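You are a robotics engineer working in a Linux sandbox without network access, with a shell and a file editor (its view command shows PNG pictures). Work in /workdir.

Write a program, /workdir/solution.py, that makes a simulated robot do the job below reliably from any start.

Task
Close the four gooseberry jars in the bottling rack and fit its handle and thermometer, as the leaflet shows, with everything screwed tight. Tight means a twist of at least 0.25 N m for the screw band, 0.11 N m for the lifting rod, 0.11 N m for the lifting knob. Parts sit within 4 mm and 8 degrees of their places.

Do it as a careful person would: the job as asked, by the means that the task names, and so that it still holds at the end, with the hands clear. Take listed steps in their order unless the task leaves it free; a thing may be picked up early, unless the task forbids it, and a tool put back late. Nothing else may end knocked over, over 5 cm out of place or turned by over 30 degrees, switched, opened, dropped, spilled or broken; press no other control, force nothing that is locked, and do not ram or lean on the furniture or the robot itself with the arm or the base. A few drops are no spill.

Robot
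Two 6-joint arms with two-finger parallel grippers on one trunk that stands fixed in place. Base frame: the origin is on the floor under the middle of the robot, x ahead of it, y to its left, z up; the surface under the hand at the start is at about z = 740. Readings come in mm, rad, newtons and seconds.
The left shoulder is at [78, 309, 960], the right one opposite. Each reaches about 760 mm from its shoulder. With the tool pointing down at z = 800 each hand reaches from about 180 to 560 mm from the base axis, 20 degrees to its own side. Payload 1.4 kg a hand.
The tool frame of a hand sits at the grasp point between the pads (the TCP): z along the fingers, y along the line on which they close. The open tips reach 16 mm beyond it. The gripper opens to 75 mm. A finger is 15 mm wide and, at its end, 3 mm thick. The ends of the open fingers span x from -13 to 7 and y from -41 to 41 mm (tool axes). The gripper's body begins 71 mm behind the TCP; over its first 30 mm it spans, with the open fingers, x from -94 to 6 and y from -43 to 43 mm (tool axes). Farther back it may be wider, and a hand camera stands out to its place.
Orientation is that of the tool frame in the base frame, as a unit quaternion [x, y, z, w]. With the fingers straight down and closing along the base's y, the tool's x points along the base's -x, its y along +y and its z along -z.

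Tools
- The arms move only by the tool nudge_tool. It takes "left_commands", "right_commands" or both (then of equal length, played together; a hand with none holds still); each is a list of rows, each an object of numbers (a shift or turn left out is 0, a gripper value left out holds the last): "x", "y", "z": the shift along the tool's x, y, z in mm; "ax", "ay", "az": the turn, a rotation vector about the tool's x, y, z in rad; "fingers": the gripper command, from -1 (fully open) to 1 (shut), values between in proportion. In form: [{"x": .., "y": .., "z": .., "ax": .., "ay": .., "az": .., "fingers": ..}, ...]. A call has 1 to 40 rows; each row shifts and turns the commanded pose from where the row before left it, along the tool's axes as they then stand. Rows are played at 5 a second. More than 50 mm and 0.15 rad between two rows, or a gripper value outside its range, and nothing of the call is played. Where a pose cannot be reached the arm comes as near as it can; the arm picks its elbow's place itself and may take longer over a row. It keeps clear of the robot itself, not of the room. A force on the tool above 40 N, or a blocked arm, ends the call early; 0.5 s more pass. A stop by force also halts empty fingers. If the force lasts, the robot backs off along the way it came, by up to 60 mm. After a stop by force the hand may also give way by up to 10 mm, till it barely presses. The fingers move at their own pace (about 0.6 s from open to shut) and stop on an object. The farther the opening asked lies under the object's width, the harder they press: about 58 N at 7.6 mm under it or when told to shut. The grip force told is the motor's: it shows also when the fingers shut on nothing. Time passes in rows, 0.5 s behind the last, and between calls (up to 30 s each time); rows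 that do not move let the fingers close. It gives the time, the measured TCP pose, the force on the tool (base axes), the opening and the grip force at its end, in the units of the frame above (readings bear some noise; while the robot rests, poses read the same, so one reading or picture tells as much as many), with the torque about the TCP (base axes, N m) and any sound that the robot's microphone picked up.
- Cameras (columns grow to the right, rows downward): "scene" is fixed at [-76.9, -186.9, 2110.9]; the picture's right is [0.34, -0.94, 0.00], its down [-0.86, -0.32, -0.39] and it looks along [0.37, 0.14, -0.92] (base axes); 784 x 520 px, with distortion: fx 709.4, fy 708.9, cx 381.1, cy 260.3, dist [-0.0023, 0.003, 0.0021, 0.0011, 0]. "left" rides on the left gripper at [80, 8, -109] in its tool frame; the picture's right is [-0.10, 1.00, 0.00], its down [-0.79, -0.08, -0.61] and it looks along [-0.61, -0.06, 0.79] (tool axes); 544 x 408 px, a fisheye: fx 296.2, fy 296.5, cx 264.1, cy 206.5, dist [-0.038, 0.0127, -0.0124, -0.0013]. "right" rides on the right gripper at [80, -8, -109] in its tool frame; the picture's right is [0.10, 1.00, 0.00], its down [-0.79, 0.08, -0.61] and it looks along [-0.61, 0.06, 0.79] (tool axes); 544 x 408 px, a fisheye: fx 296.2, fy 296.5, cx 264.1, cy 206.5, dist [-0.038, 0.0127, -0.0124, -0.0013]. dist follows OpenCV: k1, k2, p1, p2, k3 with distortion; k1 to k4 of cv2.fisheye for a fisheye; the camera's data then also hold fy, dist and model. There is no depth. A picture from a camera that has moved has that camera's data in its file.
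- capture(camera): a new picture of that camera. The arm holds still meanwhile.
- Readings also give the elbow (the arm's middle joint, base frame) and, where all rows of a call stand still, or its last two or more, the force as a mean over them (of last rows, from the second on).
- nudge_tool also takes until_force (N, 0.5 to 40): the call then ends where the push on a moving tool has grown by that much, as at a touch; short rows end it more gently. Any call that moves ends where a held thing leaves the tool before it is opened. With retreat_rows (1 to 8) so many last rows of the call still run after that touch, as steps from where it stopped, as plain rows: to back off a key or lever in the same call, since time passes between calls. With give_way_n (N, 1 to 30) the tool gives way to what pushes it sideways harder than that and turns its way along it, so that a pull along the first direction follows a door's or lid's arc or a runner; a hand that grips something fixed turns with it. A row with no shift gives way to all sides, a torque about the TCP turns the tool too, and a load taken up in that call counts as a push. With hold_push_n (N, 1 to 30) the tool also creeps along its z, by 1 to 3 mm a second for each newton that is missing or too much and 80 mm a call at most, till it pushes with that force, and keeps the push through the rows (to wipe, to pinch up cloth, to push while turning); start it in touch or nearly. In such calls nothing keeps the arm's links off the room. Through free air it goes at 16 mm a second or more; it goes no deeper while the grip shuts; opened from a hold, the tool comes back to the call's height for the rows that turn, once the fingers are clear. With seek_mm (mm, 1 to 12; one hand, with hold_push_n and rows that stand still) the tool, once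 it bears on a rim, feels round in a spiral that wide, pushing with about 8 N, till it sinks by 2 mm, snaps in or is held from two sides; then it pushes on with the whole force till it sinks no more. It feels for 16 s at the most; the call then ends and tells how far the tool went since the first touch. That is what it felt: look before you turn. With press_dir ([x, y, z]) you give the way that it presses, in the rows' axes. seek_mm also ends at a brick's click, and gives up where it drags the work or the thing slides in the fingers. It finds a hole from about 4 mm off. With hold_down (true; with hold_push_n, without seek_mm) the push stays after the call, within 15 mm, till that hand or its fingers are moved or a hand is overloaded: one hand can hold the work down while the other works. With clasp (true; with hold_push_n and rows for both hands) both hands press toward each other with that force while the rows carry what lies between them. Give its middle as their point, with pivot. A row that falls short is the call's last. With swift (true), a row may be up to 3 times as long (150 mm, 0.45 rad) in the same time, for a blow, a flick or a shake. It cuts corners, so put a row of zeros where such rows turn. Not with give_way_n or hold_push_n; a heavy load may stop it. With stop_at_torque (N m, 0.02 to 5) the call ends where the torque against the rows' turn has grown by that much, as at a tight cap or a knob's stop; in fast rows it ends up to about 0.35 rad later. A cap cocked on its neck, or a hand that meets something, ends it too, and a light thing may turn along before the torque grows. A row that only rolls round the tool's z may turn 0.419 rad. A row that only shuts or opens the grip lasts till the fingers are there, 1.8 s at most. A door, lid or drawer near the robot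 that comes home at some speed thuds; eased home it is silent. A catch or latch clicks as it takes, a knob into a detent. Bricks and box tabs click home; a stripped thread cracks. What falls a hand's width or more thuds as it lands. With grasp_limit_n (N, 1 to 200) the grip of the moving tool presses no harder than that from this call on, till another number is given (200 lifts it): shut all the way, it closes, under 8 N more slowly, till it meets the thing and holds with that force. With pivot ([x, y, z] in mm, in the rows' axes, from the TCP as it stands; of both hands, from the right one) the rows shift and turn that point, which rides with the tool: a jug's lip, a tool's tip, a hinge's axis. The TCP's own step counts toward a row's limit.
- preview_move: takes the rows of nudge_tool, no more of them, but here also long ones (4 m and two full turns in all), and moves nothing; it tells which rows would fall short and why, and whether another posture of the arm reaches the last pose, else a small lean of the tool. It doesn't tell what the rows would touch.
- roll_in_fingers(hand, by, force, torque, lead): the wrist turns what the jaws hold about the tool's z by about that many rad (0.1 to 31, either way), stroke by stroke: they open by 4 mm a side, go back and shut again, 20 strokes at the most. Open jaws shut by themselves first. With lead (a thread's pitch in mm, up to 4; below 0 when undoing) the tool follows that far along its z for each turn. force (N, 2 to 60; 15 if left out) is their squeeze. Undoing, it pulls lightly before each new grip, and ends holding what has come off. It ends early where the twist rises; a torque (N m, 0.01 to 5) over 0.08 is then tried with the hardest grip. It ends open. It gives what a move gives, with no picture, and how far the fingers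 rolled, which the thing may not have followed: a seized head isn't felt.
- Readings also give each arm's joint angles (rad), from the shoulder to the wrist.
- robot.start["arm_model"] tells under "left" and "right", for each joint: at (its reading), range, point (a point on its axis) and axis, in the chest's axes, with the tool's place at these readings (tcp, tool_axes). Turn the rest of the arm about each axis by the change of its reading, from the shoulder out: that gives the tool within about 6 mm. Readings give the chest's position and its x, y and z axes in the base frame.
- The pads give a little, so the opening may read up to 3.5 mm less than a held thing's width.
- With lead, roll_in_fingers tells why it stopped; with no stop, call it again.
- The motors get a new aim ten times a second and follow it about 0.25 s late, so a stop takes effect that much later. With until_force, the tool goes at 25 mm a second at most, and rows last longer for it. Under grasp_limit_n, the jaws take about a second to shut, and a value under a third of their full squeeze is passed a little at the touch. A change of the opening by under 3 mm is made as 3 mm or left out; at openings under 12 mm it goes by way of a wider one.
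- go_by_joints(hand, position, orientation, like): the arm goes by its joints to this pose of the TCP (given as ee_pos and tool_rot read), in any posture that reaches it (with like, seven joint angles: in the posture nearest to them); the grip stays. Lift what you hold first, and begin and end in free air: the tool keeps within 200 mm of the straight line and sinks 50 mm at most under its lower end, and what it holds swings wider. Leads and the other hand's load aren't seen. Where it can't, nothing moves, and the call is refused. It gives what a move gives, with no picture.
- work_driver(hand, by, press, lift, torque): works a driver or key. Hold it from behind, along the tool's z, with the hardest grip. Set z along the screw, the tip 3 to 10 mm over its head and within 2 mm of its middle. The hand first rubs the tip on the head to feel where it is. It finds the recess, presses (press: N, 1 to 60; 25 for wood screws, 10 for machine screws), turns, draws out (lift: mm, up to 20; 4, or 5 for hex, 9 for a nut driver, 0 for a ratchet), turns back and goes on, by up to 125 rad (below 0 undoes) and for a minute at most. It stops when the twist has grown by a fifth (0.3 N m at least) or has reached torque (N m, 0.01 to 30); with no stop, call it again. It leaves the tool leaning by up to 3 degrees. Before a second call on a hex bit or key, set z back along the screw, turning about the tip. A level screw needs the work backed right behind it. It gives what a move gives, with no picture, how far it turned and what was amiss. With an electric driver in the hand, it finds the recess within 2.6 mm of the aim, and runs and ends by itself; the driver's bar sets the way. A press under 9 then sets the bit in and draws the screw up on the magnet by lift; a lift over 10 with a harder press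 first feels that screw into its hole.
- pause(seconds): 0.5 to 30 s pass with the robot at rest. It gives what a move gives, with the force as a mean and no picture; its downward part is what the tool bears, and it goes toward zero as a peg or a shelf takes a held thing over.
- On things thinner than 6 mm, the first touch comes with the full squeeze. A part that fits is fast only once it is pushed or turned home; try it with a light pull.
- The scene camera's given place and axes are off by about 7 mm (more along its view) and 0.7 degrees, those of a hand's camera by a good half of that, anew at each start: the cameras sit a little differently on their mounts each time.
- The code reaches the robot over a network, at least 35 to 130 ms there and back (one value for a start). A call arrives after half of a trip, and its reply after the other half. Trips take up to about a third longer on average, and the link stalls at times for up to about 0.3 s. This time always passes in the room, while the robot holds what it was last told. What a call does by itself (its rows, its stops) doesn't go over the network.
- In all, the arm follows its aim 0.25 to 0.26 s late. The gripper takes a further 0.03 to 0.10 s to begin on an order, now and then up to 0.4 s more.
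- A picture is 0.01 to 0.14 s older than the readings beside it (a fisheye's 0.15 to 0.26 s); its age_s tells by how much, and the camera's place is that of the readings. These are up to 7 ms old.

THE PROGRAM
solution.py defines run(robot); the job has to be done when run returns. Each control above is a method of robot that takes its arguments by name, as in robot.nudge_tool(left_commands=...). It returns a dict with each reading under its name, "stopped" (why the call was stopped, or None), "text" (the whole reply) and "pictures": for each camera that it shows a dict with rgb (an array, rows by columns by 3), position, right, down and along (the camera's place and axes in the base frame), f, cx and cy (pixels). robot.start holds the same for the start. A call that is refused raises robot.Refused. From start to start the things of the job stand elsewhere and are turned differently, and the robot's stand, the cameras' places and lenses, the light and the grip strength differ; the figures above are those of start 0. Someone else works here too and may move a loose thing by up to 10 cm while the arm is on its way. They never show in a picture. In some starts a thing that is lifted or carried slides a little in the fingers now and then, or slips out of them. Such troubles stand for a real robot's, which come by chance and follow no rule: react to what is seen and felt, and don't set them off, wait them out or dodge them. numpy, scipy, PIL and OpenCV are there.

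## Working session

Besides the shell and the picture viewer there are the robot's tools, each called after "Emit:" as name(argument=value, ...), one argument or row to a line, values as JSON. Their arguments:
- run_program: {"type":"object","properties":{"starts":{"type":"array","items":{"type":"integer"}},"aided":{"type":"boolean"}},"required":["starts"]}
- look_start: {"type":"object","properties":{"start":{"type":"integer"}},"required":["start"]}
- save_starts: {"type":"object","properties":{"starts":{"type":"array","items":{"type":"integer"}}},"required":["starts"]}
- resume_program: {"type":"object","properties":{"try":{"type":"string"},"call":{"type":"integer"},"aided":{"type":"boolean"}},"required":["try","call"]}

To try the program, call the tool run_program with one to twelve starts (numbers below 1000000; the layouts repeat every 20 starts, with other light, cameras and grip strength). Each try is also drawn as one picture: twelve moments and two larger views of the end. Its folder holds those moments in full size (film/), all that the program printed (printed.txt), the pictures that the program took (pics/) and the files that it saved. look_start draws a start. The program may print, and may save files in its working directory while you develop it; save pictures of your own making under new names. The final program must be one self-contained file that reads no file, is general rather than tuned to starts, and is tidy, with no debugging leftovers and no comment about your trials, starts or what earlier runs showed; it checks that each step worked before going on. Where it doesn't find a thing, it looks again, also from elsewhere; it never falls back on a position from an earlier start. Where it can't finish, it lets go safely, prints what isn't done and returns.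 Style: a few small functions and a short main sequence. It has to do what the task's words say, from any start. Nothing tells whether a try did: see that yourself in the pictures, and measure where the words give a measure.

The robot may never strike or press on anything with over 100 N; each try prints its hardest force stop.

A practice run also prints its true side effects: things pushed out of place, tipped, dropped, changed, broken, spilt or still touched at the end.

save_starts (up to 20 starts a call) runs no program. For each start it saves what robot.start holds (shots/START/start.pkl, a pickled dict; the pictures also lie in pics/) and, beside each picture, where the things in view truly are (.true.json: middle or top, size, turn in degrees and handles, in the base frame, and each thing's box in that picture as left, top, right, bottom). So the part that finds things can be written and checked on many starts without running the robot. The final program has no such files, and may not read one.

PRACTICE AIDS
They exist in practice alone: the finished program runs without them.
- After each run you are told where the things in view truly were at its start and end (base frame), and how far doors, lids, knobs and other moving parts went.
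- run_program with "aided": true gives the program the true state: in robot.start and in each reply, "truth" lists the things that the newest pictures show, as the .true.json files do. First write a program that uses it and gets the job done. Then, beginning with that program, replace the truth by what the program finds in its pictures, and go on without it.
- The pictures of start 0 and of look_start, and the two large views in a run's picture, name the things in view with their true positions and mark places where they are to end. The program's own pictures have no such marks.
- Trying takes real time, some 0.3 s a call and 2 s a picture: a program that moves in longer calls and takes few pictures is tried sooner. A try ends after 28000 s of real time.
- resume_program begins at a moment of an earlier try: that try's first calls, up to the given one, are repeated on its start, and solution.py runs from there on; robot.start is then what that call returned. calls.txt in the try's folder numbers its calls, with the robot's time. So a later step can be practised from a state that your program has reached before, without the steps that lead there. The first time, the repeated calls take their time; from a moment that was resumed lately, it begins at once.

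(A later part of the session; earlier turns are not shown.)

```bash
cd /workdir && cat src/g_plan.py src/h_look.py
```

```text
# ---------------------------------------------------------------- grasps and free ways

PAD = (1, 0, 11)


class Hold:
    """A way to grip a part: the point of its axis at a height comes to lie at a point of the tool (pad)."""

    def __init__(self, height, width, force, opening, pitches=range(-20, 61, 5), pad=PAD, yaws=np.arange(0, 360, 7.5)):
        self.height, self.width, self.force, self.opening, self.pad = height, width, force, opening, np.array(pad, float)
        self.pitches, self.yaws = np.array(pitches), np.array(yaws)
        axes = np.array([[pointing(yaw, pitch) for yaw in self.yaws] for pitch in pitches])
        self.grasps = frame(height * UP - axes @ self.pad, axes)


ACROSS = Hold(2, 43.9, 200, 53, range(-10, 46, 5), (-1, 0, 4), range(15, 360, 30))
WALL = Hold(0.5, 5.4, 10, 22, pad=(3, -19.3, 15))
HOLDS = {  # the first one serves to fit the part
    JAR: [Hold(33, 51.7, 30, 72, yaws=range(0, 360, 60)), Hold(60, 43.2, 200, 57, range(-70, 71, 10)),
          Hold(18, 59.5, 200, 72, range(-130, 131, 10), yaws=range(30, 360, 60))],
    RING: [WALL],
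    LID: [Hold(18.5, 23.5, 20, 37)],
    BAND: [Hold(15, 51, 25, 70)],
    THERMOMETER: [Hold(131, 16.5, 30, 34), Hold(85, 12.6, 30, 30, range(-90, 91, 10))],
    ROD: [Hold(96, 19.5, 30, 38), Hold(60, 11.6, 30, 30, range(-90, 91, 10))],
    KNOB: [Hold(21, 36.7, 25, 56), Hold(7, 20.7, 30, 38, range(100, 261, 5))]}


def off_body(points):
    """How far points are from the trunk and from the shoulders' columns."""
    x, y, z = np.moveaxis(points, -1, 0)
    return np.minimum(np.maximum(x - 170, z - 844), np.hypot(np.hypot(x - 60, np.abs(y) - 300), np.maximum(z - 912, 0)) - 95)


def clearance(poses, shape, things):
    """How far a shape (points in the tool's frame) keeps from things, boards and robot in each pose, up to 40 mm."""
    points = hand_points(poses, shape)
    gaps = np.minimum(points[..., 2] - np.where(shape[:, 2] > -5, TABLE - 6, BOARD), np.minimum(off_body(points), 40))
    for thing in things:
        hull = carry(thing.pose, thing.kind.hull)
        near = ((points > hull.min(0) - 40) & (points < hull.max(0) + 40)).all(-1)
        gaps[near] = np.minimum(gaps[near], thing.covers(points[near]))
    return (gaps - 3 * (shape[:, 2] < -30)).min(-1)


def strain(arm, poses, shape, things, rise=0, spare=12):
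    """How awkward tool poses are: near the joints' ends, near things, or leaning; inf where they will not do."""
    angles, room = arm.chain.readings_for(poses)
    room = np.minimum(room, arm.chain.readings_for(shifted(poses, rise * UP))[1] + 0.02) if rise else room
    room = np.minimum(room, np.minimum((poses[..., 0, 3] - 205) / 100, 1.3 - arm.outward * angles[..., 0]))
    clear = np.zeros(room.shape)
    clear[room > 0.03] = clearance(poses[room > 0.03], shape, things)
    cost = (6 * np.maximum(0.4 - room, 0) + 3 * np.maximum(1 - clear / spare, 0) ** 2 + 2 * np.arccos(-poses[..., 2, 2].clip(-1, 1)) ** 2
            + 0.3 * angles[..., 5] ** 2 + 0.5 * (angles[..., 4] - np.pi / 2) ** 2)
    return np.where(clear > spare / 6, cost, np.inf)


def reachable(arm, pose):
    """The pose, drawn in toward the shoulder as far as it has to be."""
    poses = shifted(pose, np.arange(0, 240, 3)[:, None] * unit((arm.chain.points[0] - pose[:3, 3]) * [1, 1, 0]))
    return poses[np.argmax(arm.chain.readings_for(poses)[1] > 0.03)]


def over(pose, height):
    """A tool pose drawn back upward, in the plane between its fingers, by one height or by many."""
    return shifted(pose, np.multiply.outer(height, unit(UP - pose[2, 1] * pose[:3, 1])))


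def ways(arm, goal):
    """Lists of postures that lead to a goal: the direct one, then ever higher ones."""
    start, end = arm.pose, arm.postures([goal])[0]
    yield arm.swing_path(arm.angles, end)
    for level in np.arange(min(start[2, 3], goal[2, 3]) + 25, TABLE + 330, 25):
        first, last = (reachable(arm, over(pose, level - pose[2, 3])) if pose[2, 3] < level - 5 else pose for pose in (start, goal))
        rise, fall = arm.postures(line(start, first, 25)), arm.postures([last, *line(last, goal, 20)])
        yield np.vstack([rise, arm.swing_path(rise[-1], fall[0]), fall[1:]])


def travel(scene, arm, goal, width=None, **options):
    """Take the hand and what it holds to a pose, by the lowest way that keeps clear."""
    shape = np.vstack([hand_shape(arm.width), arm.shape(width or OPEN)])
    things = [thing for thing in scene.things if thing is not arm.load]
    best = None
    for path in ways(arm, reachable(arm, goal)):
        steps = np.vstack([arm.angles, path])
        poses = arm.chain.true_tool(np.vstack([steps, (steps[1:] + steps[:-1]) / 2]))
        clear = clearance(poses, shape, things)
        needs = [clear[end] - 2 + 0.1 * np.linalg.norm(poses[:, :3, 3] - poses[end, :3, 3], axis=1) for end in (0, len(path))]
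        lack = (np.minimum(np.minimum(*needs), 22) - clear).max()
        best = min(best or (np.inf,), (lack, path), key=lambda way: way[0])
        if lack < 0:
            break
    if not arm.follow_angles(best[1], width=width, **options):
        raise Trouble(f"the {arm.side} hand was stopped on its way")


class Leg:
    """An arm's best way to take a part from one pose to another in a hold."""

    def __init__(self, arm, hold, end, takes, puts):
        self.arm, self.hold, self.end = arm, hold, end
        costs = takes.min(1) + puts.min(1)
        self.cost, self.grasp = costs.min(), hold.grasps[costs.argmin(), takes[costs.argmin()].argmin()]


def cheapest(legs):
    return min(legs, key=lambda leg: leg.cost)


def strains(scene, arm, hold, pose, thing, rise):
    """The strain of each of a hold's grasps, with the part at a pose; those that have failed there count more."""
    poses = pose @ hold.grasps
    costs = strain(arm, poses, hand_shape(hold.opening), scene.around(Thing(thing.kind, pose), thing), rise)
    for failed in arm.failed:
        costs = costs + 2 * np.exp(-((poses - failed)[..., :3, :] ** 2 * [4, 4, 4, 0.002]).sum((-1, -2)))
    return costs


def fitter(scene, thing, seat):
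    """A function that gives the best leg from any pose of a part to its seat."""
    hold, rise = HOLDS[thing.kind][0], seat.fitting.depth + 6
    puts = {arm: strains(scene, arm, hold, seat.pose, thing, rise) for arm in scene.arms}
    return lambda pose: cheapest(Leg(arm, hold, seat.pose, strains(scene, arm, hold, pose, thing, 0.7 * rise), puts[arm]) for arm in puts)


def free_spots(scene, thing):
    """Some plain places with room for a part, well apart from each other, those nearest to it first."""
    room = np.min([other.covers(scene.spots + 10 * UP) for other in scene.things if other is not thing], 0)
    spots = []
    for spot in sorted(scene.spots[room > min(60, np.median(room))], key=lambda spot: np.linalg.norm(spot - thing.place)):
        if all(np.linalg.norm(spot - other) > 70 for other in spots):
            spots.append(spot)
    return spots


def rest_poses(kind, spots):
    """Pairs of poses for a part at some spots, were they on a board: as it is let go, and as it settles."""
    return [[resting(kind, axes, spot + axes @ UP * (kind.middle - kind.bulk[-1, 2] / 2), BOARD) for axes in pair]
            for spot in spots for leans in kind.rests.items() for pair in list(zip(*map(attitudes, leans)))[::2]]


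def relay_legs(scene, thing, onward):
    """First legs to places on the table; those cost less from which the part can be taken on to its seat."""
    takes = {(arm, hold): strains(scene, arm, hold, thing.pose, thing, 15) for arm in scene.arms for hold in HOLDS[thing.kind]}
    legs = []
    for end, settled in rest_poses(thing.kind, free_spots(scene, thing)[:10]):
        firsts = [Leg(arm, hold, end, costs, strains(scene, arm, hold, end, thing, 25)) for (arm, hold), costs in takes.items()
                  if costs.min() < np.inf]
        if firsts and cheapest(firsts).cost < np.inf:
            legs.append(cheapest(firsts))
            legs[-1].cost += min(onward(settled).cost, 50) + np.linalg.norm(end[:3, 3] - thing.place) / 300
    return legs


# ---------------------------------------------------------------- keeping track of things

class Missing(Trouble):
    """A part is not where it was thought to be."""


class Scene:
    """The arms, the rack, the loose parts, the things that stay where they are, and plain spots on the table."""

    def __init__(self, robot):
        self.arms = [Arm(robot, side) for side in ("left", "right")]
        self.rack, self.loose, self.fixed, self.spots = None, [], [], None

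    @property
    def things(self):
        return self.loose + self.fixed

    def under(self, thing):
        """The fixed things on a part's axis."""
        return [other for other in self.fixed if np.hypot(*(other.place - thing.place)[:2]) < 3]

    def around(self, thing, *spared):
        return [other for other in self.things if other not in (*self.under(thing), thing, *spared)]

    def nearer_arm(self, place):
        return min(self.arms, key=lambda arm: np.linalg.norm(place - arm.chain.points[0]))

    def note_stand(self, thing):
        """Keep track of the puck or the holder that a part is on."""
        stand, level = STANDS.get(thing.kind, (None, 0))
        if lean(thing.pose) < 3 and abs(thing.pose[2, 3] - level) < 3:
            others = [other for other in self.fixed if other.kind is not stand or np.hypot(*(other.place - thing.place)[:2]) > 35]
            self.fixed = others + [Thing(stand, thing.pose)]

    def rack_outline(self, eye):
        jars = [thing.place for thing in self.fixed if thing.kind is JAR]
        return rack_outline(eye, [np.argmin(np.linalg.norm(carry(self.rack, POCKETS) - jar, axis=1)) for jar in jars])

    def park(self, but=None):
        for arm in self.arms:
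            pose = frame([230, arm.outward * 480, TABLE + 230], pointing(arm.outward * 20))
            if arm is not but and np.linalg.norm(gap(arm.pose, pose)) > 40:
                travel(self, arm, pose)


def survey(scene, arm):
    """Views of the arm's half of the table, from above all that stands on it."""
    side, views = arm.outward, []
    scene.park(but=arm)
    for reach, pitch, angle in [(375, 5, a) for a in (40, 13, -13, -40)] + [(260, -10, a) for a in (-48, -15, 20, 55)]:
        place = arm.chain.points[0] + spin(side * angle) @ [reach, 0, 0]
        travel(scene, arm, frame([*place[:2], TABLE + 235], pointing(0.8 * side * angle, pitch)), width=OPEN, rest=1)
        views.append(arm.look())
    return views


def take_stock(scene, views):
    """Add the parts that are unaccounted for to the scene."""
    wanted = {kind: kind.count - sum(thing.kind is kind for thing in scene.things) for kind in KINDS}
    for thing in find_things(views, scene.rack, wanted, scene.things):
        scene.loose.append(thing)
        scene.note_stand(thing)
    scene.spots = plain_spots(views)


def get_bearings(scene):
    """Calibrate both arms on the rack and find all the parts."""
    views, sightings = [], {}
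    for arm in scene.arms:
        seen = survey(scene, arm)
        scene.rack = learn_arm(arm, seen, sightings)
        views += seen
    for view in views:
        view.place()
    scene.fixed = [Thing(kind, scene.rack @ frame(place))
                   for kind, place in [(POCKET, pocket) for pocket in POCKETS] + [(TUBE, SLEEVE), (STUD, 0 * UP)]]
    take_stock(scene, views)


def stations(scene, arm, place, distances=(185, 220, 270)):
    """Two poses from which the camera has a free view of a place, from near by and from different sides."""
    axes = np.array([pointing(bearing(arm, place) + yaw, pitch) for yaw in range(-60, 61, 15) for pitch in range(-10, 51, 10)])
    poses = np.concatenate([aimed(arm, place, axes, distance) for distance in distances])
    sights = (poses @ arm.chain.mount)[:, :3, 3] - place
    things = [thing for thing in scene.things if thing is not arm.load]
    costs = strain(arm, poses, arm.shape(), things, spare=40) + np.linalg.norm(sights, axis=1) / 40
    if costs.min() == np.inf:
        raise Trouble(f"the {arm.side} camera cannot be brought to look at {np.round(place)}")
    for thing in things:
        if np.hypot(*(thing.place - place)[:2]) > 20:
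            costs += np.maximum(22 - thing.covers(place + sights[:, None] * np.linspace(0.2, 1, 12)[:, None]).min(1), 0) / 5
    apart = np.linalg.norm(unit(sights)[:, None] - unit(sights), axis=2)
    pair = np.unravel_index(np.argmin(costs[:, None] + costs + 12 * np.maximum(0.55 - apart, 0)), apart.shape)
    return sorted(poses[list(pair)], key=lambda pose: np.linalg.norm(gap(arm.pose, pose) * [1, 1, 1, 150, 150, 150]))


def look_closely(scene, arm, place, *distances):
    views = []
    scene.park(but=arm)
    for pose in stations(scene, arm, place, *distances):
        travel(scene, arm, pose, width=None if arm.load else OPEN, rest=1)
        views.append(check_load(arm) if arm.load else arm.look())
    return views


def find_rack(scene, arm):
    """Look for the rack, which may have been moved, and move all that is in it along."""
    views = look_closely(scene, arm, scene.rack[:3, 3], (300, 350, 400))
    fits = []
    for view in views:
        for guess in (scene.rack, frame(rack_guess(view)[1][:3, 3], scene.rack[:3, :3])):
            pose = spot_rack(view, guess, 30, range(-30, 31, 6), outline=scene.rack_outline).pose
            level = frame(view.ground(view.pixels(pose[:3, 3]), TABLE), spin(heading(pose)))
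            fits.append(fit_pose(views, level, scene.rack_outline, [8, 8, 0.3, 0.02, 0.02, 4], (8, 6, 4, 3, 2, 2)))
    best = max(fits, key=lambda fit: fit.count)
    if best.share < 0.5:
        raise Trouble("the rack is not to be seen")
    for thing in scene.things:
        if in_rack(scene.rack, thing.place) and thing is not arm.load:
            thing.pose = best.pose @ inverse(scene.rack) @ thing.pose
    scene.rack = best.pose


def turn_to_flats(views, pose):
    """A jar's pose, turned about its axis to where its six sides show."""
    poses = [pose @ frame(axes=spin(yaw)) for yaw in range(-30, 30, 3)]
    return poses[np.argmax([np.max(slide(views, FLATS, pose)) for pose in poses])]


def refine(views, thing, spread):
    """Fit a part's pose to views; returns how well the last of them shows it."""
    thing.pose = fit_pose(views, thing.pose, thing.kind.outline, spread, (5, 4, 3, 2, 2), thing.kind.middle * UP).pose
    return likeness(views[-1:], thing.kind, thing.pose)


def inspect(scene, arm, thing):
    """Look at a loose part from near by and measure its pose; returns the views."""
    views = look_closely(scene, arm, thing.place)
    poses = [thing.pose] + starts(thing.kind, thing.place, thing.pose[2, 3] if in_rack(scene.rack, thing.place) else TABLE + 8)
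    score, pose = best_match(views, thing.kind, poses)
    if score < (0.11 if thing.kind is JAR else 0.07):
        raise Missing(f"the {thing.kind.name} is not where it was")
    thing.pose = turn_to_flats(views, pose) if thing.kind is JAR and lean(pose) < 45 else pose
    scene.note_stand(thing)
    return views


def centred(held, hold):
    """A part's pose in the tool's frame after the fingers have closed on it."""
    grasp = inverse(min(hold.grasps.reshape(-1, 4, 4), key=lambda grasp: -np.trace(held[:3, :3] @ grasp[:3, :3])))
    tilt = np.arctan2(np.cross(grasp[:3, 2], held[:3, 2])[1], grasp[:3, 2] @ held[:3, 2])
    point = carry(held, hold.height * UP) * [1, 0, 1] + hold.pad * [0, 1, 0]
    return frame(point, turn([0, tilt, 0]) @ grasp[:3, :3]) @ frame(-hold.height * UP)


def check_load(arm, sinking=12):
    """Feel whether the part is still in the fingers and see how far it has slid; returns the view, with the part masked."""
    thing, view = arm.load, arm.look()
    arm.check_grip()
    own = copy.copy(view)
    own.pose = arm.chain.true_mount()
    if thing.kind is not JAR:
        depths = np.arange(sinking + 1)
        shifts = -np.outer(depths, arm.pose[2, :3] * [1, 0, 1])
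        start = shifted(arm.held, shifts[np.argmax(slide([own], thing.kind, arm.held, shifts) - 0.004 * depths)])
        arm.held = fit_pose([own], start, thing.kind.outline, [0.6, 0.3, 0.6, 0.4, 0.8, 0.4], (4, 3, 2, 2), arm.hold.height * UP).pose
    thing.pose = arm.pose @ arm.held
    hide(view, carry(thing.pose, thing.kind.hull), 2)
    return view


def rack_moved(scene, view):
    """Whether a view shows that the rack is not where it is thought to be."""
    fit = fit_pose([view], scene.rack, scene.rack_outline, [2, 2, 0.7, 0.1, 0.1, 0.5], (5, 4, 3, 2, 2))
    return fit.share < 0.45 and fit.count > 25 * fit.share


def aim_at(scene, view, seat):
    """Correct a seat's pose by what the view shows of the things that the part goes on."""
    base = seat.base
    if base.kind in (POCKET, STUD, TUBE):
        fit = fit_pose([view], scene.rack, scene.rack_outline, [1.5, 1.5, 0.7, 0.1, 0.1, 0.3], (5, 4, 3, 2, 2))
        pose = fit.pose @ inverse(scene.rack) @ base.pose
    else:
        fit = fit_pose([view], base.pose, base.kind.outline, [1, 1, 0.4, 0.1, 0.1, 0.1], (5, 4, 3, 2, 2), base.kind.middle * UP)
        pose = fit.pose
    return shifted(seat.pose, pose[:3, 3] - base.pose[:3, 3]) if fit.share > 0.3 else seat.pose
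```

```bash
cd /workdir && cat src/i_work.py src/j_job.py
```

```text
# ---------------------------------------------------------------- handling the parts

class Fitting:
    """How a part goes on its base: the height of its foot when let go, how far it sinks in on the way there,
    how much farther it is screwed, by about what angle, and the twist at which the screwing ends."""

    def __init__(self, base, height, depth, thread=0, angle=0, twist=0):
        self.base, self.height, self.depth, self.thread, self.angle, self.twist = base, height, depth, thread, angle, twist


FITTINGS = {JAR: Fitting(POCKET, 8, 20), RING: Fitting(JAR, 70, 3), LID: Fitting(JAR, 65, 8),
            BAND: Fitting(JAR, 64, 12, 6, 555, 0.35), THERMOMETER: Fitting(TUBE, 8, 42),
            ROD: Fitting(STUD, 27, 6, 7.5, 2150, 0.2), KNOB: Fitting(ROD, 116.5, 4.5, 7.5, 2150, 0.2)}
TRIES = [(0, 0), (1.5, 0), (-1.5, 0), (0, 1.5), (0, -1.5), (3, 0), (-3, 0), (1.8, 1.8), (-1.8, -1.8), (1.8, -1.8), (-1.8, 1.8)]
ASIDE = (0, 4.5)


class Seat:
    """The place where a part belongs."""

    def __init__(self, kind, base):
        self.kind, self.base, self.fitting = kind, base, FITTINGS[kind]

    @property
    def pose(self):
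        return self.base.pose @ frame(self.fitting.height * UP)

    def has(self, thing):
        miss = thing.place - Thing(self.kind, self.pose).place
        return np.hypot(*miss[:2]) < 3 and -4 - self.fitting.thread < miss[2] < 3.5 and lean(thing.pose) < 7


def hover(thing, hold):
    """How far over a grasp the fingertips are clear of the part."""
    return max(thing.top - carry(thing.pose, hold.height * UP)[2] + 15, 25)


def approach(arm, goal):
    """Bring the open fingers down round a part."""
    arm.glide(over(goal, 19), step=12)
    arm.lower(over(goal, [12, 5.5, 0]))
    arm.settle(goal, 1.2, 3)


def reach_for(scene, arm, thing, hold, grasp, views):
    """Go over a part, make sure that it is still there, and lower the fingers round it."""
    scene.park(but=arm)
    travel(scene, arm, over(thing.pose @ grasp, hover(thing, hold)), width=hold.opening, rest=1)
    views = [view for view in views if view.chain is arm.chain] + [arm.look()]
    if refine(views, thing, STANDING if lean(thing.pose) < 0.1 else [2] * 6) < 0:
        raise Trouble(f"the {thing.kind.name} is no longer under the hand")
    goal = thing.pose @ grasp
    approach(arm, over(goal, 3) if hold is WALL else goal)
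    if hold is WALL:
        arm.glide(over(goal, -2), step=4)


def take(scene, leg, thing, views):
    arm, hold = leg.arm, leg.hold
    reach_for(scene, arm, thing, hold, leg.grasp, views)
    arm.grip(0, grasp_limit_n=hold.force)
    if abs(arm.width - hold.width) > 2.5:
        arm.failed.append(thing.pose @ leg.grasp)
        let_go(arm, hold)
        raise Trouble(f"the fingers did not get the {thing.kind.name}")
    arm.load, arm.hold, arm.held = thing, hold, centred(inverse(arm.pose) @ thing.pose, hold)
    check_load(arm, 0)
    arm.glide(over(arm.pose, 40 if thing.kind is THERMOMETER else 14), step=8)
    arm.glide(reachable(arm, shifted(arm.pose, 12 * UP)), rest=1)
    arm.check_grip()


def let_go(arm, hold):
    """Open the fingers and draw them up clear of the part."""
    arm.follow([arm.pose], width=11 if hold is WALL else hold.opening, rest=2, grasp_limit_n=200)
    arm.load = None
    arm.glide(over(arm.pose, 12), step=8)
    arm.glide(reachable(arm, over(arm.pose, 35)), step=15, width=OPEN if hold is WALL else None, rest=1)


def carry_over(scene, arm, end, height, rise):
    """Bring the held part to that height over a pose; returns how it is to be turned there, and a view from there."""
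    spins = frame(axes=np.array([spin(yaw) for yaw in arm.hold.yaws]))
    goals = end @ spins @ inverse(arm.held)
    things = scene.around(Thing(arm.load.kind, end), arm.load)
    costs = [strain(arm, goals, hand_shape(arm.hold.opening), things, *margins) for margins in ((rise, 12), (0, 1))]
    costs = np.minimum(costs[0], costs[1] + 50)
    if costs.min() == np.inf:
        raise Trouble(f"the {arm.load.kind.name} cannot be put down as it is held")
    travel(scene, arm, shifted(goals[costs.argmin()], height * UP), rest=1)
    return spins[costs.argmin()], check_load(arm)


def press(arm, goal, height):
    """Lower the hand softly toward a height over a goal; returns the height that it has got to."""
    arm.glide(shifted(goal, height * UP), step=4, rest=1)
    return arm.pose[2, 3] - goal[2, 3]


def push_home(arm, goal, depth, by_touch):
    """Lower a part into its seat; where it stops on the rim, lift it and try a little to the side.

    A seat too shallow to tell by the height alone is told by a first touch beside it."""
    rim, first = None if by_touch else depth, True
    for offset in [ASIDE] * by_touch + TRIES + [ASIDE] * by_touch:
        aim = shifted(goal, spin(heading(goal)) @ [*offset, 0])
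        arm.glide(shifted(aim, (depth + (17 if first else 11)) * UP), step=12, rest=1)
        arm.lower(shifted(aim, np.outer(depth + np.array([10, 4] if first else [4]), UP)))
        height, first = press(arm, aim, max(depth - 8, -3)), False
        if -3 < depth - 8 and height < depth - 4:
            height = press(arm, aim, -3)
        arm.check_grip()
        rim = max(height, rim or 0) if by_touch else rim
        if height < rim - max(depth / 2, 2.3):
            return
        arm.glide(shifted(arm.pose, (aim[2, 3] + depth + 5 - arm.pose[2, 3]) * UP), step=8)
    raise Trouble(f"the {arm.load.kind.name} does not go in")


def put_in(scene, arm, seat):
    thing, depth = arm.load, seat.fitting.depth
    height = max(depth + 32, max(other.top for other in scene.fixed if other.kind in (POCKET, JAR, LID)) + 12 - seat.pose[2, 3])
    turned, view = carry_over(scene, arm, seat.pose, height, depth + 8)
    if rack_moved(scene, view):
        find_rack(scene, arm)
        turned, view = carry_over(scene, arm, seat.pose, height, depth + 8)
    goal = aim_at(scene, view, seat) @ turned @ inverse(arm.held)
    if thing.kind is RING:
        arm.glide(shifted(goal, 20 * UP), step=12, rest=1)
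        arm.lower(shifted(goal, np.outer([13, 7], UP)))
        press(arm, goal, 0)
    else:
        push_home(arm, goal, depth, thing.kind in (ROD, KNOB))
    thing.pose = seat.pose
    let_go(arm, arm.hold)


def put_down(scene, arm, end):
    """Lower the held part till it rests on the table or on a board, and let go."""
    thing = arm.load
    goal = end @ carry_over(scene, arm, end, 30, 25)[0] @ inverse(arm.held)
    arm.lower(shifted(goal, np.outer([18, 7], UP)))
    for height in (-5, -10, -15):
        if press(arm, goal, height) > height + 3:
            break
    thing.pose = arm.pose @ arm.held
    let_go(arm, arm.hold)


def landing_leg(scene, ring):
    """A short way for a ring from its puck to a free place on the board, best along the flats of the fingers."""
    start, legs = frame(ring.pose[:3, 3]), []
    middle = np.mean([thing.place for thing in scene.fixed if thing.kind in (PUCK, HOLDER)] or [ring.place], 0)
    takes = {arm: strains(scene, arm, ACROSS, start, ring, 25) for arm in scene.arms}
    for way in compass(12, 15):
        end = shifted(start, 52 * way)
        room = min(other.covers(end[:3, 3] - 6 * UP) for other in scene.around(ring))
        cost = np.linalg.norm(end[:3, 3] - middle) / 10 + max(30 - room, 0) / 2
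        cost = cost + 10 * np.abs(ACROSS.grasps[..., :3, 1] @ way)
        for arm in scene.arms:
            costs = takes[arm] + cost + strains(scene, arm, ACROSS, shifted(end, 3 * UP), ring, 25)
            legs.append(Leg(arm, ACROSS, end, costs, np.zeros(costs.shape)))
    return cheapest(legs)


def hop(scene, ring, leg, views):
    """Lift a ring off the boss of its puck and set it on the board in one quick move: gripped across, it soon creeps out."""
    arm, way = leg.arm, unit(leg.end[:3, 3] - ring.pose[:3, 3])
    ring.pose = frame(ring.pose[:3, 3])
    reach_for(scene, arm, ring, ACROSS, leg.grasp, views)
    poses = shifted(arm.pose, np.array([along * way + height * UP for along, height in ((0, 20), (45, 18), (52, 3))]))
    arm.grip(41.2, grasp_limit_n=200)
    if not arm.follow(poses):
        arm.follow(poses[-1:])
    let_go(arm, ACROSS)
    ring.pose = frame([*leg.end[:2, 3], BOARD])


def widest_stroke(scene, thing, pose):
    """An arm and its tool poses for a long, easy, clockwise turn of a part."""
    hold, best = HOLDS[thing.kind][0], (np.inf,)
    for arm in scene.arms:
        costs = worst = strains(scene, arm, hold, pose, thing, 12)
        for count in range(2, 26):
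            worst = np.maximum(worst, np.roll(costs, count - 1, 1))
            pitch, first = np.unravel_index(worst.argmin(), worst.shape)
            if worst.min() + 40 / count < best[0]:
                best = worst.min() + 40 / count, arm, pose @ hold.grasps[pitch, first - np.arange(count)]
    if best[0] == np.inf:
        raise Trouble(f"no hand can turn the {thing.kind.name}")
    return best[1:]


def stroke(arm, poses, hold, twist):
    """Grip, turn till the twist has grown by that much, and go back open; returns the angle turned and whether it has."""
    arm.settle(poses[0], 1.5, 2)
    arm.grip(0, grasp_limit_n=200)
    if abs(arm.width - hold.width) > 3.5:
        let_go(arm, hold)
        raise Trouble("the part to be screwed is not between the fingers")
    stopped = not arm.follow(shifted(poses[1:], (arm.pose[2, 3] - poses[0, 2, 3] - 2) * UP), stop_at_torque=twist)
    reached = np.argmin([np.linalg.norm(gap(arm.pose, pose)[3:]) for pose in poses])
    arm.follow([arm.pose], width=hold.opening - 4, rest=1)
    arm.follow(poses[reached::-1])
    return reached * hold.yaws[1], stopped


def tighten(scene, thing, seat):
    """Screw a part down till strokes in a row end at its twist: two, or more where that comes early."""
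    hold, fitting = HOLDS[thing.kind][0], seat.fitting
    end = shifted(seat.pose, -fitting.thread * UP)
    arm, poses = widest_stroke(scene, thing, end)
    scene.park(but=arm)
    travel(scene, arm, over(poses[0], hover(thing, hold) + fitting.thread), width=hold.opening, rest=1)
    check_seated(arm, thing, seat)
    approach(arm, poses[0])
    total, stops = 0, 0
    while stops < (2 if total > 0.8 * fitting.angle else 4) and total < fitting.angle + 900:
        angle, stopped = stroke(arm, poses, hold, fitting.twist)
        total, stops = total + angle + 5, stops + 1 if stopped else 0
    thing.pose = end
    let_go(arm, hold)
    if stops < 2:
        raise Trouble(f"the {thing.kind.name} does not get tight")
    check_seated(arm, thing, seat)


def check_seated(arm, thing, seat):
    """Look whether a part sits where it belongs."""
    seen = Thing(thing.kind, thing.pose)
    if refine([arm.look()], seen, [1.5, 1.5, 1, 3, 3, 3]) < 0 or not seat.has(seen):
        raise Trouble(f"the {thing.kind.name} does not seem to sit right")


def next_leg(scene, thing, seat):
    """The leg to a part's seat; for a ring on its puck, the one that takes it off."""
    leg = fitter(scene, thing, seat)(thing.pose)
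    raised = thing.kind is RING and thing.pose[2, 3] > BOARD + 6 and not in_rack(scene.rack, thing.place)
    on_puck = any(other.kind is PUCK for other in scene.under(thing))
    return landing_leg(scene, thing) if raised and (on_puck or leg.cost == np.inf) else leg


def bring(scene, thing, seat):
    """Take a part one step nearer to its seat; True once it is in."""
    leg = next_leg(scene, thing, seat)
    views = inspect(scene, leg.arm if leg.cost < np.inf else scene.nearer_arm(thing.place), thing)
    if seat.has(thing):
        thing.pose = seat.pose
        return True
    leg = direct = next_leg(scene, thing, seat)
    if direct.cost == np.inf and direct.hold is not ACROSS:
        leg = cheapest([direct] + relay_legs(scene, thing, fitter(scene, thing, seat)))
    if leg.cost == np.inf:
        raise Trouble(f"no hand can take the {thing.kind.name}")
    if leg.hold is ACROSS:
        hop(scene, thing, leg, views)
        return False
    take(scene, leg, thing, views)
    if leg is not direct:
        put_down(scene, leg.arm, leg.end)
        return False
    put_in(scene, leg.arm, seat)
    check_seated(leg.arm, thing, seat)
    return True


# ---------------------------------------------------------------- the job

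def search_again(scene):
    """Look over the whole table for the parts that are unaccounted for."""
    views = [view for arm in scene.arms for view in survey(scene, arm)]
    scene.loose = [thing for thing in scene.loose if likeness(nearest_views(views, thing.place, 4), thing.kind, thing.pose) > 0.03]
    take_stock(scene, views)


def easiest(scene, seat):
    """The loose part that is best brought to a seat."""
    if sum(thing.kind is seat.kind for thing in scene.things) < seat.kind.count:
        search_again(scene)
    things = [thing for thing in scene.loose if thing.kind is seat.kind]
    if not things:
        raise Trouble(f"no {seat.kind.name} is to be seen")
    return min(things, key=lambda thing: fitter(scene, thing, seat)(thing.pose).cost)


def free_hands(scene):
    """Put down what a hand still holds; what has slipped out lies somewhere under the hand."""
    for arm in scene.arms:
        if arm.holding:
            ends = [end for end, _ in rest_poses(arm.load.kind, free_spots(scene, arm.load)[:6])]
            shape, spins = arm.shape(), frame(axes=np.array([spin(yaw) for yaw in arm.hold.yaws]))
            put_down(scene, arm, min(ends, key=lambda end: strain(arm, end @ spins @ inverse(arm.held), shape, [], 25).min()))
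        elif arm.load:
            pose = arm.pose @ arm.held
            arm.load.pose = resting(arm.load.kind, pose[:3, :3], carry(pose, arm.load.kind.middle * UP), BOARD)
            arm.load = None


def install(scene, seat):
    """Fetch a part, fit it and screw it tight; what goes wrong is tried again."""
    thing, troubled = None, False
    for _ in range(12):
        try:
            if troubled:
                free_hands(scene)
                if thing and in_rack(scene.rack, thing.place):
                    find_rack(scene, scene.nearer_arm(thing.place))
            thing, troubled = thing or easiest(scene, seat), False
            if bring(scene, thing, seat):
                if seat.fitting.twist:
                    tighten(scene, thing, seat)
                scene.loose.remove(thing)
                scene.fixed.append(thing)
                return
        except Trouble as trouble:
            print(f"Trying again: {trouble}.")
            troubled = True
            if isinstance(trouble, Missing):
                scene.loose.remove(thing)
                thing = None
    raise Trouble(f"a {seat.kind.name} could not be fitted")


def clear_away(scene):
    """Leave the hands empty and out of the way."""
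    try:
        free_hands(scene)
        scene.park()
    except Trouble as trouble:
        print(f"The hands are not clear: {trouble}.")


def run(robot):
    scene = Scene(robot)
    try:
        get_bearings(scene)
        for kind in KINDS:
            for base in [thing for thing in scene.fixed if thing.kind is FITTINGS[kind].base]:
                install(scene, Seat(kind, base))
        print("All done.")
    except (Trouble, robot.Refused) as trouble:
        lacking = {kind.name: kind.count - sum(thing.kind is kind for thing in scene.fixed) for kind in KINDS}
        print(f"Not finished: {trouble}. Still to be fitted:", ", ".join(f"{n} x {name}" for name, n in lacking.items() if n))
    clear_away(scene)
```

```bash
cd /workdir && cat src/c_hand.py src/c_view.py src/e_parts.py
```

```text
# ---------------------------------------------------------------- the hand's shape

# Slices of a finger: z, the x of its slanted edge, its thickness. Its straight edge is at x = 6.
FINGER = np.array([[15.5, -4.2, 2.6], [8, -11.5, 4], [0, -19, 5.4], [-11, -29, 7.4], [-20, -37.5, 11.3], [-30, -47, 15.5],
                   [-40, -60, 19.7], [-52, -92, 23], [-66, -94, 24]])


def finger_slices(width, side):
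    """Corners of each slice of one finger, in the tool's frame."""
    return np.array([[[x, side * (width / 2 + y), z] for x in (6, back) for y in (0, thick)] for z, back, thick in FINGER])


def block(xs, ys, zs):
    return np.array(list(itertools.product(xs, ys, zs)), float)


def hand_shape(width):
    """Points over the fingers, the gripper's body, the camera and the wrist, in the tool's frame."""
    fingers = np.concatenate([finger_slices(width, side) for side in (-1, 1)]).reshape(-1, 2, 2, 3)
    between = [fingers[:, 0] + share * (fingers[:, 1] - fingers[:, 0]) for share in np.linspace(0, 1, 5)]
    camera = block(*[(-15, 0, 15)] * 3) @ turn([0, -0.66, 0]).T + [80, 0, -109]
    return np.vstack([np.reshape(between, (-1, 3)), block(range(-94, 7, 20), range(-50, 51, 20), [-64]),
                      camera + [0, 8, 0], camera - [0, 8, 0], block([25, 45], [-10, 10], [-112]),
                      block([-90, -44, 0], [-42, 0, 42], [-90, -120, -160, -200, -240])])


def hand_points(poses, shape):
    return shape @ np.swapaxes(poses[..., :3, :3], -1, -2) + poses[..., None, :3, 3]


def hide(view, points, margin):
    """Take the hull of some points out of the view's free pixels."""
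    hull = cv2.convexHull(np.int32(np.round(view.pixels(points))))
    cv2.fillConvexPoly(view.free, hull, 0)
    cv2.polylines(view.free, [hull], True, 0, 2 * margin)


def hide_hand(view, width):
    for side in (-1, 1):
        slices = carry(view.tool, finger_slices(width, side))
        for index in range(len(slices) - 1):
            hide(view, slices[index:index + 2].reshape(-1, 3), 3 + index // 2)
    for y in range(-50, 50, 20):
        hide(view, carry(view.tool, block([-94, 6], [y, y + 20], [-63, -80, -100, -130])), 6)


def finger_outline(eye):
    """The open fingers' silhouette."""
    corners = np.array([[6, 16, -31.6], [6, 7.4, -11], [6, 2.6, 15.5], [6, 0, 15.5], [-4.2, 0, 15.6], [-46, 0, -30]])
    sides = [(0, 1, 0, 10), (0, 1, 0, 14), (0, 0, 1, 3), (0, -1, 0, 4), (0, -1, 0, 24)]
    edges = [segment(*(corners[i:i + 2] + [0, OPEN / 2, 0]) * mirror, np.multiply(side[:3], mirror), BRIGHT, side[3])
             for mirror in ([1, 1, 1], [1, -1, 1]) for i, side in enumerate(sides)]
    return sum(edges[1:], edges[0])


def seat_camera(chain, views):
    """Work out how the camera sits on the hand from where the fingers show in all its views."""
    view = copy.copy(views[0])
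    view.rgb, view.pose, view.free = np.median([v.rgb for v in views], 0), chain.mount, np.ones_like(view.free)
    edges, shifts = finger_outline(None), block(*[range(-16, 17, 2)] * 3)
    moved, normals = view.pixels(edges.points + shifts[:, None]), edges.drawn(view, np.eye(4))[1]
    steps = step_sizes(view.colours(moved + 2 * normals) - view.colours(moved - 2 * normals), edges.change)
    start = frame(shifts[np.tanh(steps / 40).mean(1).argmax()])
    fit = fit_pose([view], start, finger_outline, [4, 4, 4, 0.3, 0.3, 0.3], (6, 4, 3, 2, 2), pivot=view.eye)
    if fit.share < 0.5:
        raise Trouble("a camera does not see its fingers")
    chain.seat = inverse(fit.pose) @ chain.mount


# ---------------------------------------------------------------- pictures

BRIGHT = np.array([1, 1, 1.0]) / 3
WARM = np.array([1, 0, -1.0]) / 2


def camera_pose(picture):
    return frame(picture["position"], squared(np.transpose([picture[k] for k in ("right", "down", "along")])))


class View:
    """A hand camera's picture with its lens, its pose and the pixels that the hand leaves free."""

    def __init__(self, picture, chain, angles):
        self.chain, self.angles, self.dist = chain, angles, picture["dist"]
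        self.focal = np.array([picture["f"], picture["fy"]])
        self.centre = np.array([picture["cx"], picture["cy"]])
        self.rgb = cv2.GaussianBlur(np.float32(picture["rgb"]), (0, 0), 0.6)
        rows, columns = np.indices(self.rgb.shape[:2])
        self.free = np.uint8(np.hypot(columns - self.centre[0], rows - self.centre[1]) < 0.98 * self.focal[0])
        self.place()

    def place(self):
        """Take the pose from the arm's errors as they are known now."""
        self.tool = self.chain.true_tool(self.angles)
        self.pose = self.tool @ self.chain.true_mount()

    @property
    def eye(self):
        return self.pose[:3, 3]

    def grain(self):
        return grain(self.rgb, 1) * self.free[..., None]

    def bend(self, angle):
        """The fisheye's factor on an angle."""
        return np.polyval([*self.dist[::-1], 1], angle * angle)

    def pixels(self, points):
        local = (np.asarray(points, float) - self.eye) @ self.pose[:3, :3]
        off = np.hypot(local[..., 0], local[..., 1]) + 1e-9
        angle = np.minimum(np.arctan2(off, local[..., 2]), 1.3)
        return local[..., :2] * (angle * self.bend(angle) / off)[..., None] * self.focal + self.centre

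    def rays(self, pixels):
        flat = (np.asarray(pixels, float) - self.centre) / self.focal
        angle = seen = np.linalg.norm(flat, axis=-1, keepdims=True)
        for _ in range(8):
            angle = np.minimum(seen / self.bend(angle), 1.3)
        return np.concatenate([unit(flat) * np.sin(angle), np.cos(angle)], -1) @ self.pose[:3, :3].T

    def ground(self, pixels, height):
        rays = self.rays(pixels)
        return self.eye + rays * (height - self.eye[2]) / rays[..., 2:]

    def shows(self, pixels):
        return sample(self.free, pixels, cv2.INTER_NEAREST) > 0

    def colours(self, pixels):
        return sample(self.rgb, pixels)


def sample(image, pixels, method=cv2.INTER_LINEAR):
    pixels = np.float32(pixels)
    flat = pixels.reshape(-1, 2)
    grid = np.resize(flat, (len(flat) // 1024 + 1, 1024, 2))
    values = cv2.remap(image, grid, None, method).reshape(-1, *image.shape[2:])
    return values[:len(flat)].reshape(pixels.shape[:-1] + image.shape[2:])


class Edges:
    """Points on a thing's visible edges, in its own frame.

    Each has the edge's direction, a direction that leads across it, and the change of colour that way
    (zeros where any change will do)."""

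    def __init__(self, points, along, across, change):
        self.points = np.reshape(points, (-1, 3)).astype(float)
        self.along, self.across, self.change = (np.broadcast_to(a, self.points.shape) for a in (along, across, change))

    def fields(self):
        return self.points, self.along, self.across, self.change

    def __getitem__(self, chosen):
        return Edges(*(a[chosen] for a in self.fields()))

    def __add__(self, other):
        return Edges(*(np.vstack(pair) for pair in zip(self.fields(), other.fields())))

    def drawn(self, view, pose):
        """Pixels and unit normals in a view."""
        pixels, along, across = view.pixels(carry(pose, [self.points, self.points + 0.3 * self.along,
                                                         self.points + 0.3 * self.across]))
        normals = unit((along - pixels)[:, ::-1] * [1, -1])
        return pixels, normals * np.where(((across - pixels) * normals).sum(1) < 0, -1, 1)[:, None]


def segment(start, end, across, change, count):
    shares = (np.arange(count)[:, None] + 0.5) / count
    return Edges(start + shares * (end - start), unit(end - start), across, change)


def step_sizes(steps, change):
    """How much of the expected change there is in some steps of colour."""
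    return np.where(change.any(-1), np.einsum("...i,...i", steps, change), np.sqrt(np.einsum("...i,...i", steps, steps) / 3))


def steps_across(view, pixels, normals, change, reach):
    """For each edge point, the size of the colour step at half-pixel offsets along its normal."""
    offsets = np.arange(-reach - 1, reach + 1.01, 0.5)
    line = pixels[:, None] + offsets[:, None] * normals[:, None]
    sideways = (normals[:, ::-1] * [1, -1])[:, None]
    profile = sum(view.colours(line + k * sideways) for k in (-1, 0, 1)) / 3
    sizes = step_sizes(profile[:, 2:] - profile[:, :-2], change[:, None])
    return offsets[1:-1], sizes * view.shows(line[:, 1:-1])


def find_edges(view, pose, edges, reach):
    """The edges that the view can show, where it has them, their normals and their strength."""
    pixels, normals = edges.drawn(view, pose)
    shown = view.shows(pixels)
    edges, pixels, normals = edges[shown], pixels[shown], normals[shown]
    offsets, sizes = steps_across(view, pixels, normals, edges.change, reach)
    left, middle, right = sizes[:, :-2], sizes[:, 1:-1], sizes[:, 2:]
    peaks = middle * ((middle >= left) & (middle >= right))
    best = np.argmax(np.sqrt(np.maximum(peaks, 0)) * np.exp(-0.5 * (offsets[1:-1] / reach) ** 2), 1)
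    a, b, c, strength = (v[np.arange(len(best)), best] for v in (left, middle, right, peaks))
    offset = offsets[best + 1] + 0.5 * np.clip(0.5 * (a - c) / np.minimum(a - 2 * b + c, -1e-6), -1, 1)
    return edges, pixels + offset[:, None] * normals, normals, np.clip((strength - 1.5) / 4, 0, 1)


class Fit:
    """A pose fitted to edges, with the share of them that it meets and its information matrix."""

    def __init__(self, pose, share, count, information):
        self.pose, self.share, self.count, self.information = pose, share, count, information


def fit_pose(views, pose, outline, spread, reaches=(6, 4, 3, 2, 2), pivot=(0, 0, 0)):
    """Move a pose till the outline lies on the views' edges; spread is its prior about the pivot (mm and degrees, base axes)."""
    prior = pose = pose @ frame(pivot)
    stiffness = 1 / (np.r_[spread[:3], np.radians(spread[3:])] + 1e-6) ** 2
    probes = np.diag([0.1, 0.1, 0.1, 0.002, 0.002, 0.002])
    back = inverse(frame(pivot))
    for reach in reaches:
        found = [(v, *find_edges(v, pose @ back, outline(carry(inverse(pose @ back), v.eye)), reach)) for v in views]
        trust = np.concatenate([f[4] for f in found])

        def misses(at):
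            return np.concatenate([((v.pixels(carry(at @ back, e.points)) - px) * n).sum(1) for v, e, px, n, _ in found])

        miss = misses(pose)
        slope = np.array([(misses(nudged(pose, p)) - miss) / p.sum() for p in probes])
        for _ in range(3):
            weights = trust / (1 + (miss / (0.25 * reach + 0.1)) ** 2) ** 2
            information = (slope * weights) @ slope.T
            step = np.linalg.solve(information + np.diag(stiffness), stiffness * gap(pose, prior) - slope @ (weights * miss))
            pose = nudged(pose, step)
            miss = misses(pose)
    met = trust * (np.abs(miss) < 0.8)
    return Fit(pose @ back, met.sum() / max(len(met), 1), met.sum(), information)


# ---------------------------------------------------------------- the parts' shapes

ANY = np.zeros(3)
RED = np.array([1, -1, 0.0]) / 1.4


class Kind:
    """A part as a stack of cylinders (radius, bottom, top), with its tint against wood and other marked edges.

    Above the height smooth the stack stands for a rounded shape, of which only the silhouette shows.
    It may be found with any of its leans (degrees); rests tells at which leans it may be let go, and how it then settles."""

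    def __init__(self, name, stack, **traits):
        self.name, self.stack = name, np.array(stack, float)
        self.tint, self.marks, self.smooth, self.rests = ANY, None, np.inf, {0: 0}
        vars(self).update(traits, bulk=np.array(traits.get("bulk", stack), float))
        self.hull = np.vstack([radius * compass(12) + z * UP for radius, *ends in self.bulk for z in ends])
        self.size = len(self.outline(np.array([100, 0, 200])).points)

    def crosses(self, points, rays):
        """Whether rays from points run into the stack."""
        radius, bottom, top = self.stack.T[:, :, None]
        square, half = (rays[:, :2] ** 2).sum(1) + 1e-9, (points * rays)[:, :2].sum(1)
        root = half ** 2 - square * ((points[:, :2] ** 2).sum(1) - (radius - 0.1) ** 2)
        side = (-half + np.sqrt(np.maximum(root, 0)) * [[[-1]], [[1]]]) / square
        ends = (np.array([bottom + 0.1, top - 0.1]) - points[:, 2]) / (rays[:, 2] + 1e-9)
        return (np.minimum(side[1], ends.max(0)) > np.maximum(np.maximum(side[0], ends.min(0)), 0) + 1e-6).any(0)

    def outline(self, eye):
        """The edges that show from an eye (in the part's frame)."""
        rows = []
        for radius, bottom, top in self.stack:
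            out = compass(int(radius * 1.6) + 8)
            rows += [np.hstack([radius * out + z * UP, np.cross(UP, out), out + up * UP]) for z, up in ((bottom, -1), (top, 1))]
            graze = np.arccos(min(radius / (np.hypot(*eye[:2]) + 1e-9), 1))
            for angle in np.arctan2(eye[1], eye[0]) + np.array([-graze, graze]):
                out = np.array([np.cos(angle), np.sin(angle), 0])
                rows += [np.r_[radius * out + z * UP, UP, out] for z in np.arange(bottom + 2, top - 1, 4 / np.sin(graze + 0.01))]
        points, along, across = np.split(np.vstack(rows), 3, 1)
        sight = unit(eye - points)
        outer = ~self.crosses(points, -sight)
        edges = Edges(points, along, across, -self.tint * outer[:, None])
        edges = edges[~self.crosses(points, sight) & (outer | (points[:, 2] < self.smooth))]
        return edges + self.marks(eye) if self.marks else edges


def opening(radius, height, change, side=1):
    """Marks for a hole in a part's top (side 1) or bottom (side -1)."""
    edges = circle(height * UP, radius, change, int(radius * 1.6) + 8)
    return lambda eye: edges[:None if side * (eye[2] - height) > 15 else 0]


def flats(eye):
    """Marks for the jar's six sides."""
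    edges = hexagon(0 * UP, 26, ANY) + hexagon(48 * UP, 26, ANY)
    edges = edges[facing(edges, eye) > 0]
    out = np.repeat(compass(6), 8, 0)
    corners = Edges(30 * out + np.tile(np.linspace(4, 44, 8), 6)[:, None] * UP, UP, np.cross(UP, out), ANY)
    return edges + corners[(unit(eye * [1, 1, 0]) * out).sum(1) > -0.45]


def neck(eye):
    """Marks for the jar's neck, and for its contents, which show through the glass only from the side."""
    aside = unit(np.cross(UP, eye))
    lines = [(21.8, 55, 68, 4)] + [(22.2, 4, 40, 9)] * int(abs(unit(eye - 30 * UP)[2]) < 0.75)
    sides = [segment(radius * out + low * UP, radius * out + high * UP, out, ANY, count)
             for radius, low, high, count in lines for out in (aside, -aside)]
    return sum(sides, circle(68.8 * UP, 21.6, ANY, 44))


JAR = Kind("jar", [(22, 47.6, 48), (12.8, 48, 61.1)], tint=-RED, marks=neck, bulk=[(28, 0, 48), (21.7, 48, 73)],
           count=4, middle=30, leans=(0, 14, 84), rests={0: 0, 90: 90})
RING = Kind("ring", [(21.9, 0, 3.5)], tint=RED, marks=opening(16.7, 3.5, RED), count=4, middle=2, leans=(0, 25))
LID = Kind("lid", [(20.9, 7.3, 11.2), (11.6, 11.2, 20.8)], tint=-RED, bulk=[(12.5, 0, 7), (21.5, 7, 11), (12, 11, 22)],
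           count=4, middle=12, leans=(0, 25))
BAND = Kind("band", [(25.5, 0, 19.5)], marks=opening(14.7, 20.5, BRIGHT), count=4, middle=15, leans=(0, 15))
THERMOMETER = Kind("thermometer", [(6.85, 0, 124.3), (8.1, 124.3, 141.4)], count=1, middle=133, leans=(0,),
                   rests={90: 90})
ROD = Kind("rod", [(7.9, 0, 14.5), (6, 14.5, 87), (9.85, 87, 109), (3.7, 109, 120.8)], count=1, middle=112, leans=(0,),
           rests={0: 0, 90: 90})
KNOB = Kind("knob", [(10.6, 0, 16), (18.4, 16, 28), (15, 28.3, 30), (11, 28.3, 31.6), (6, 28.3, 33)], smooth=28.1,
            marks=opening(4.2, 0, BRIGHT, -1), count=1, middle=20, leans=(0, 180, 90, 62), rests={0: 0, 90: 90, 105: 90})
KINDS = (JAR, RING, LID, BAND, THERMOMETER, ROD, KNOB)

FLATS = Kind("flats", [(22, 3, 47.5)], marks=flats)
HOLDER = Kind("holder", [(17, 0, 31)], middle=15)
PUCK = Kind("puck", [(19.5, -12, 0), (16, 0, 4)], middle=0)
POCKET = Kind("pocket", [(33, 0, RIM)], middle=14)
TUBE = Kind("sleeve", [(10, 6, 50)], marks=opening(7, 50, BRIGHT), middle=50)
STUD = Kind("stud", [(8, 6, 19.5), (3.7, 19.5, 33)], middle=33)
```

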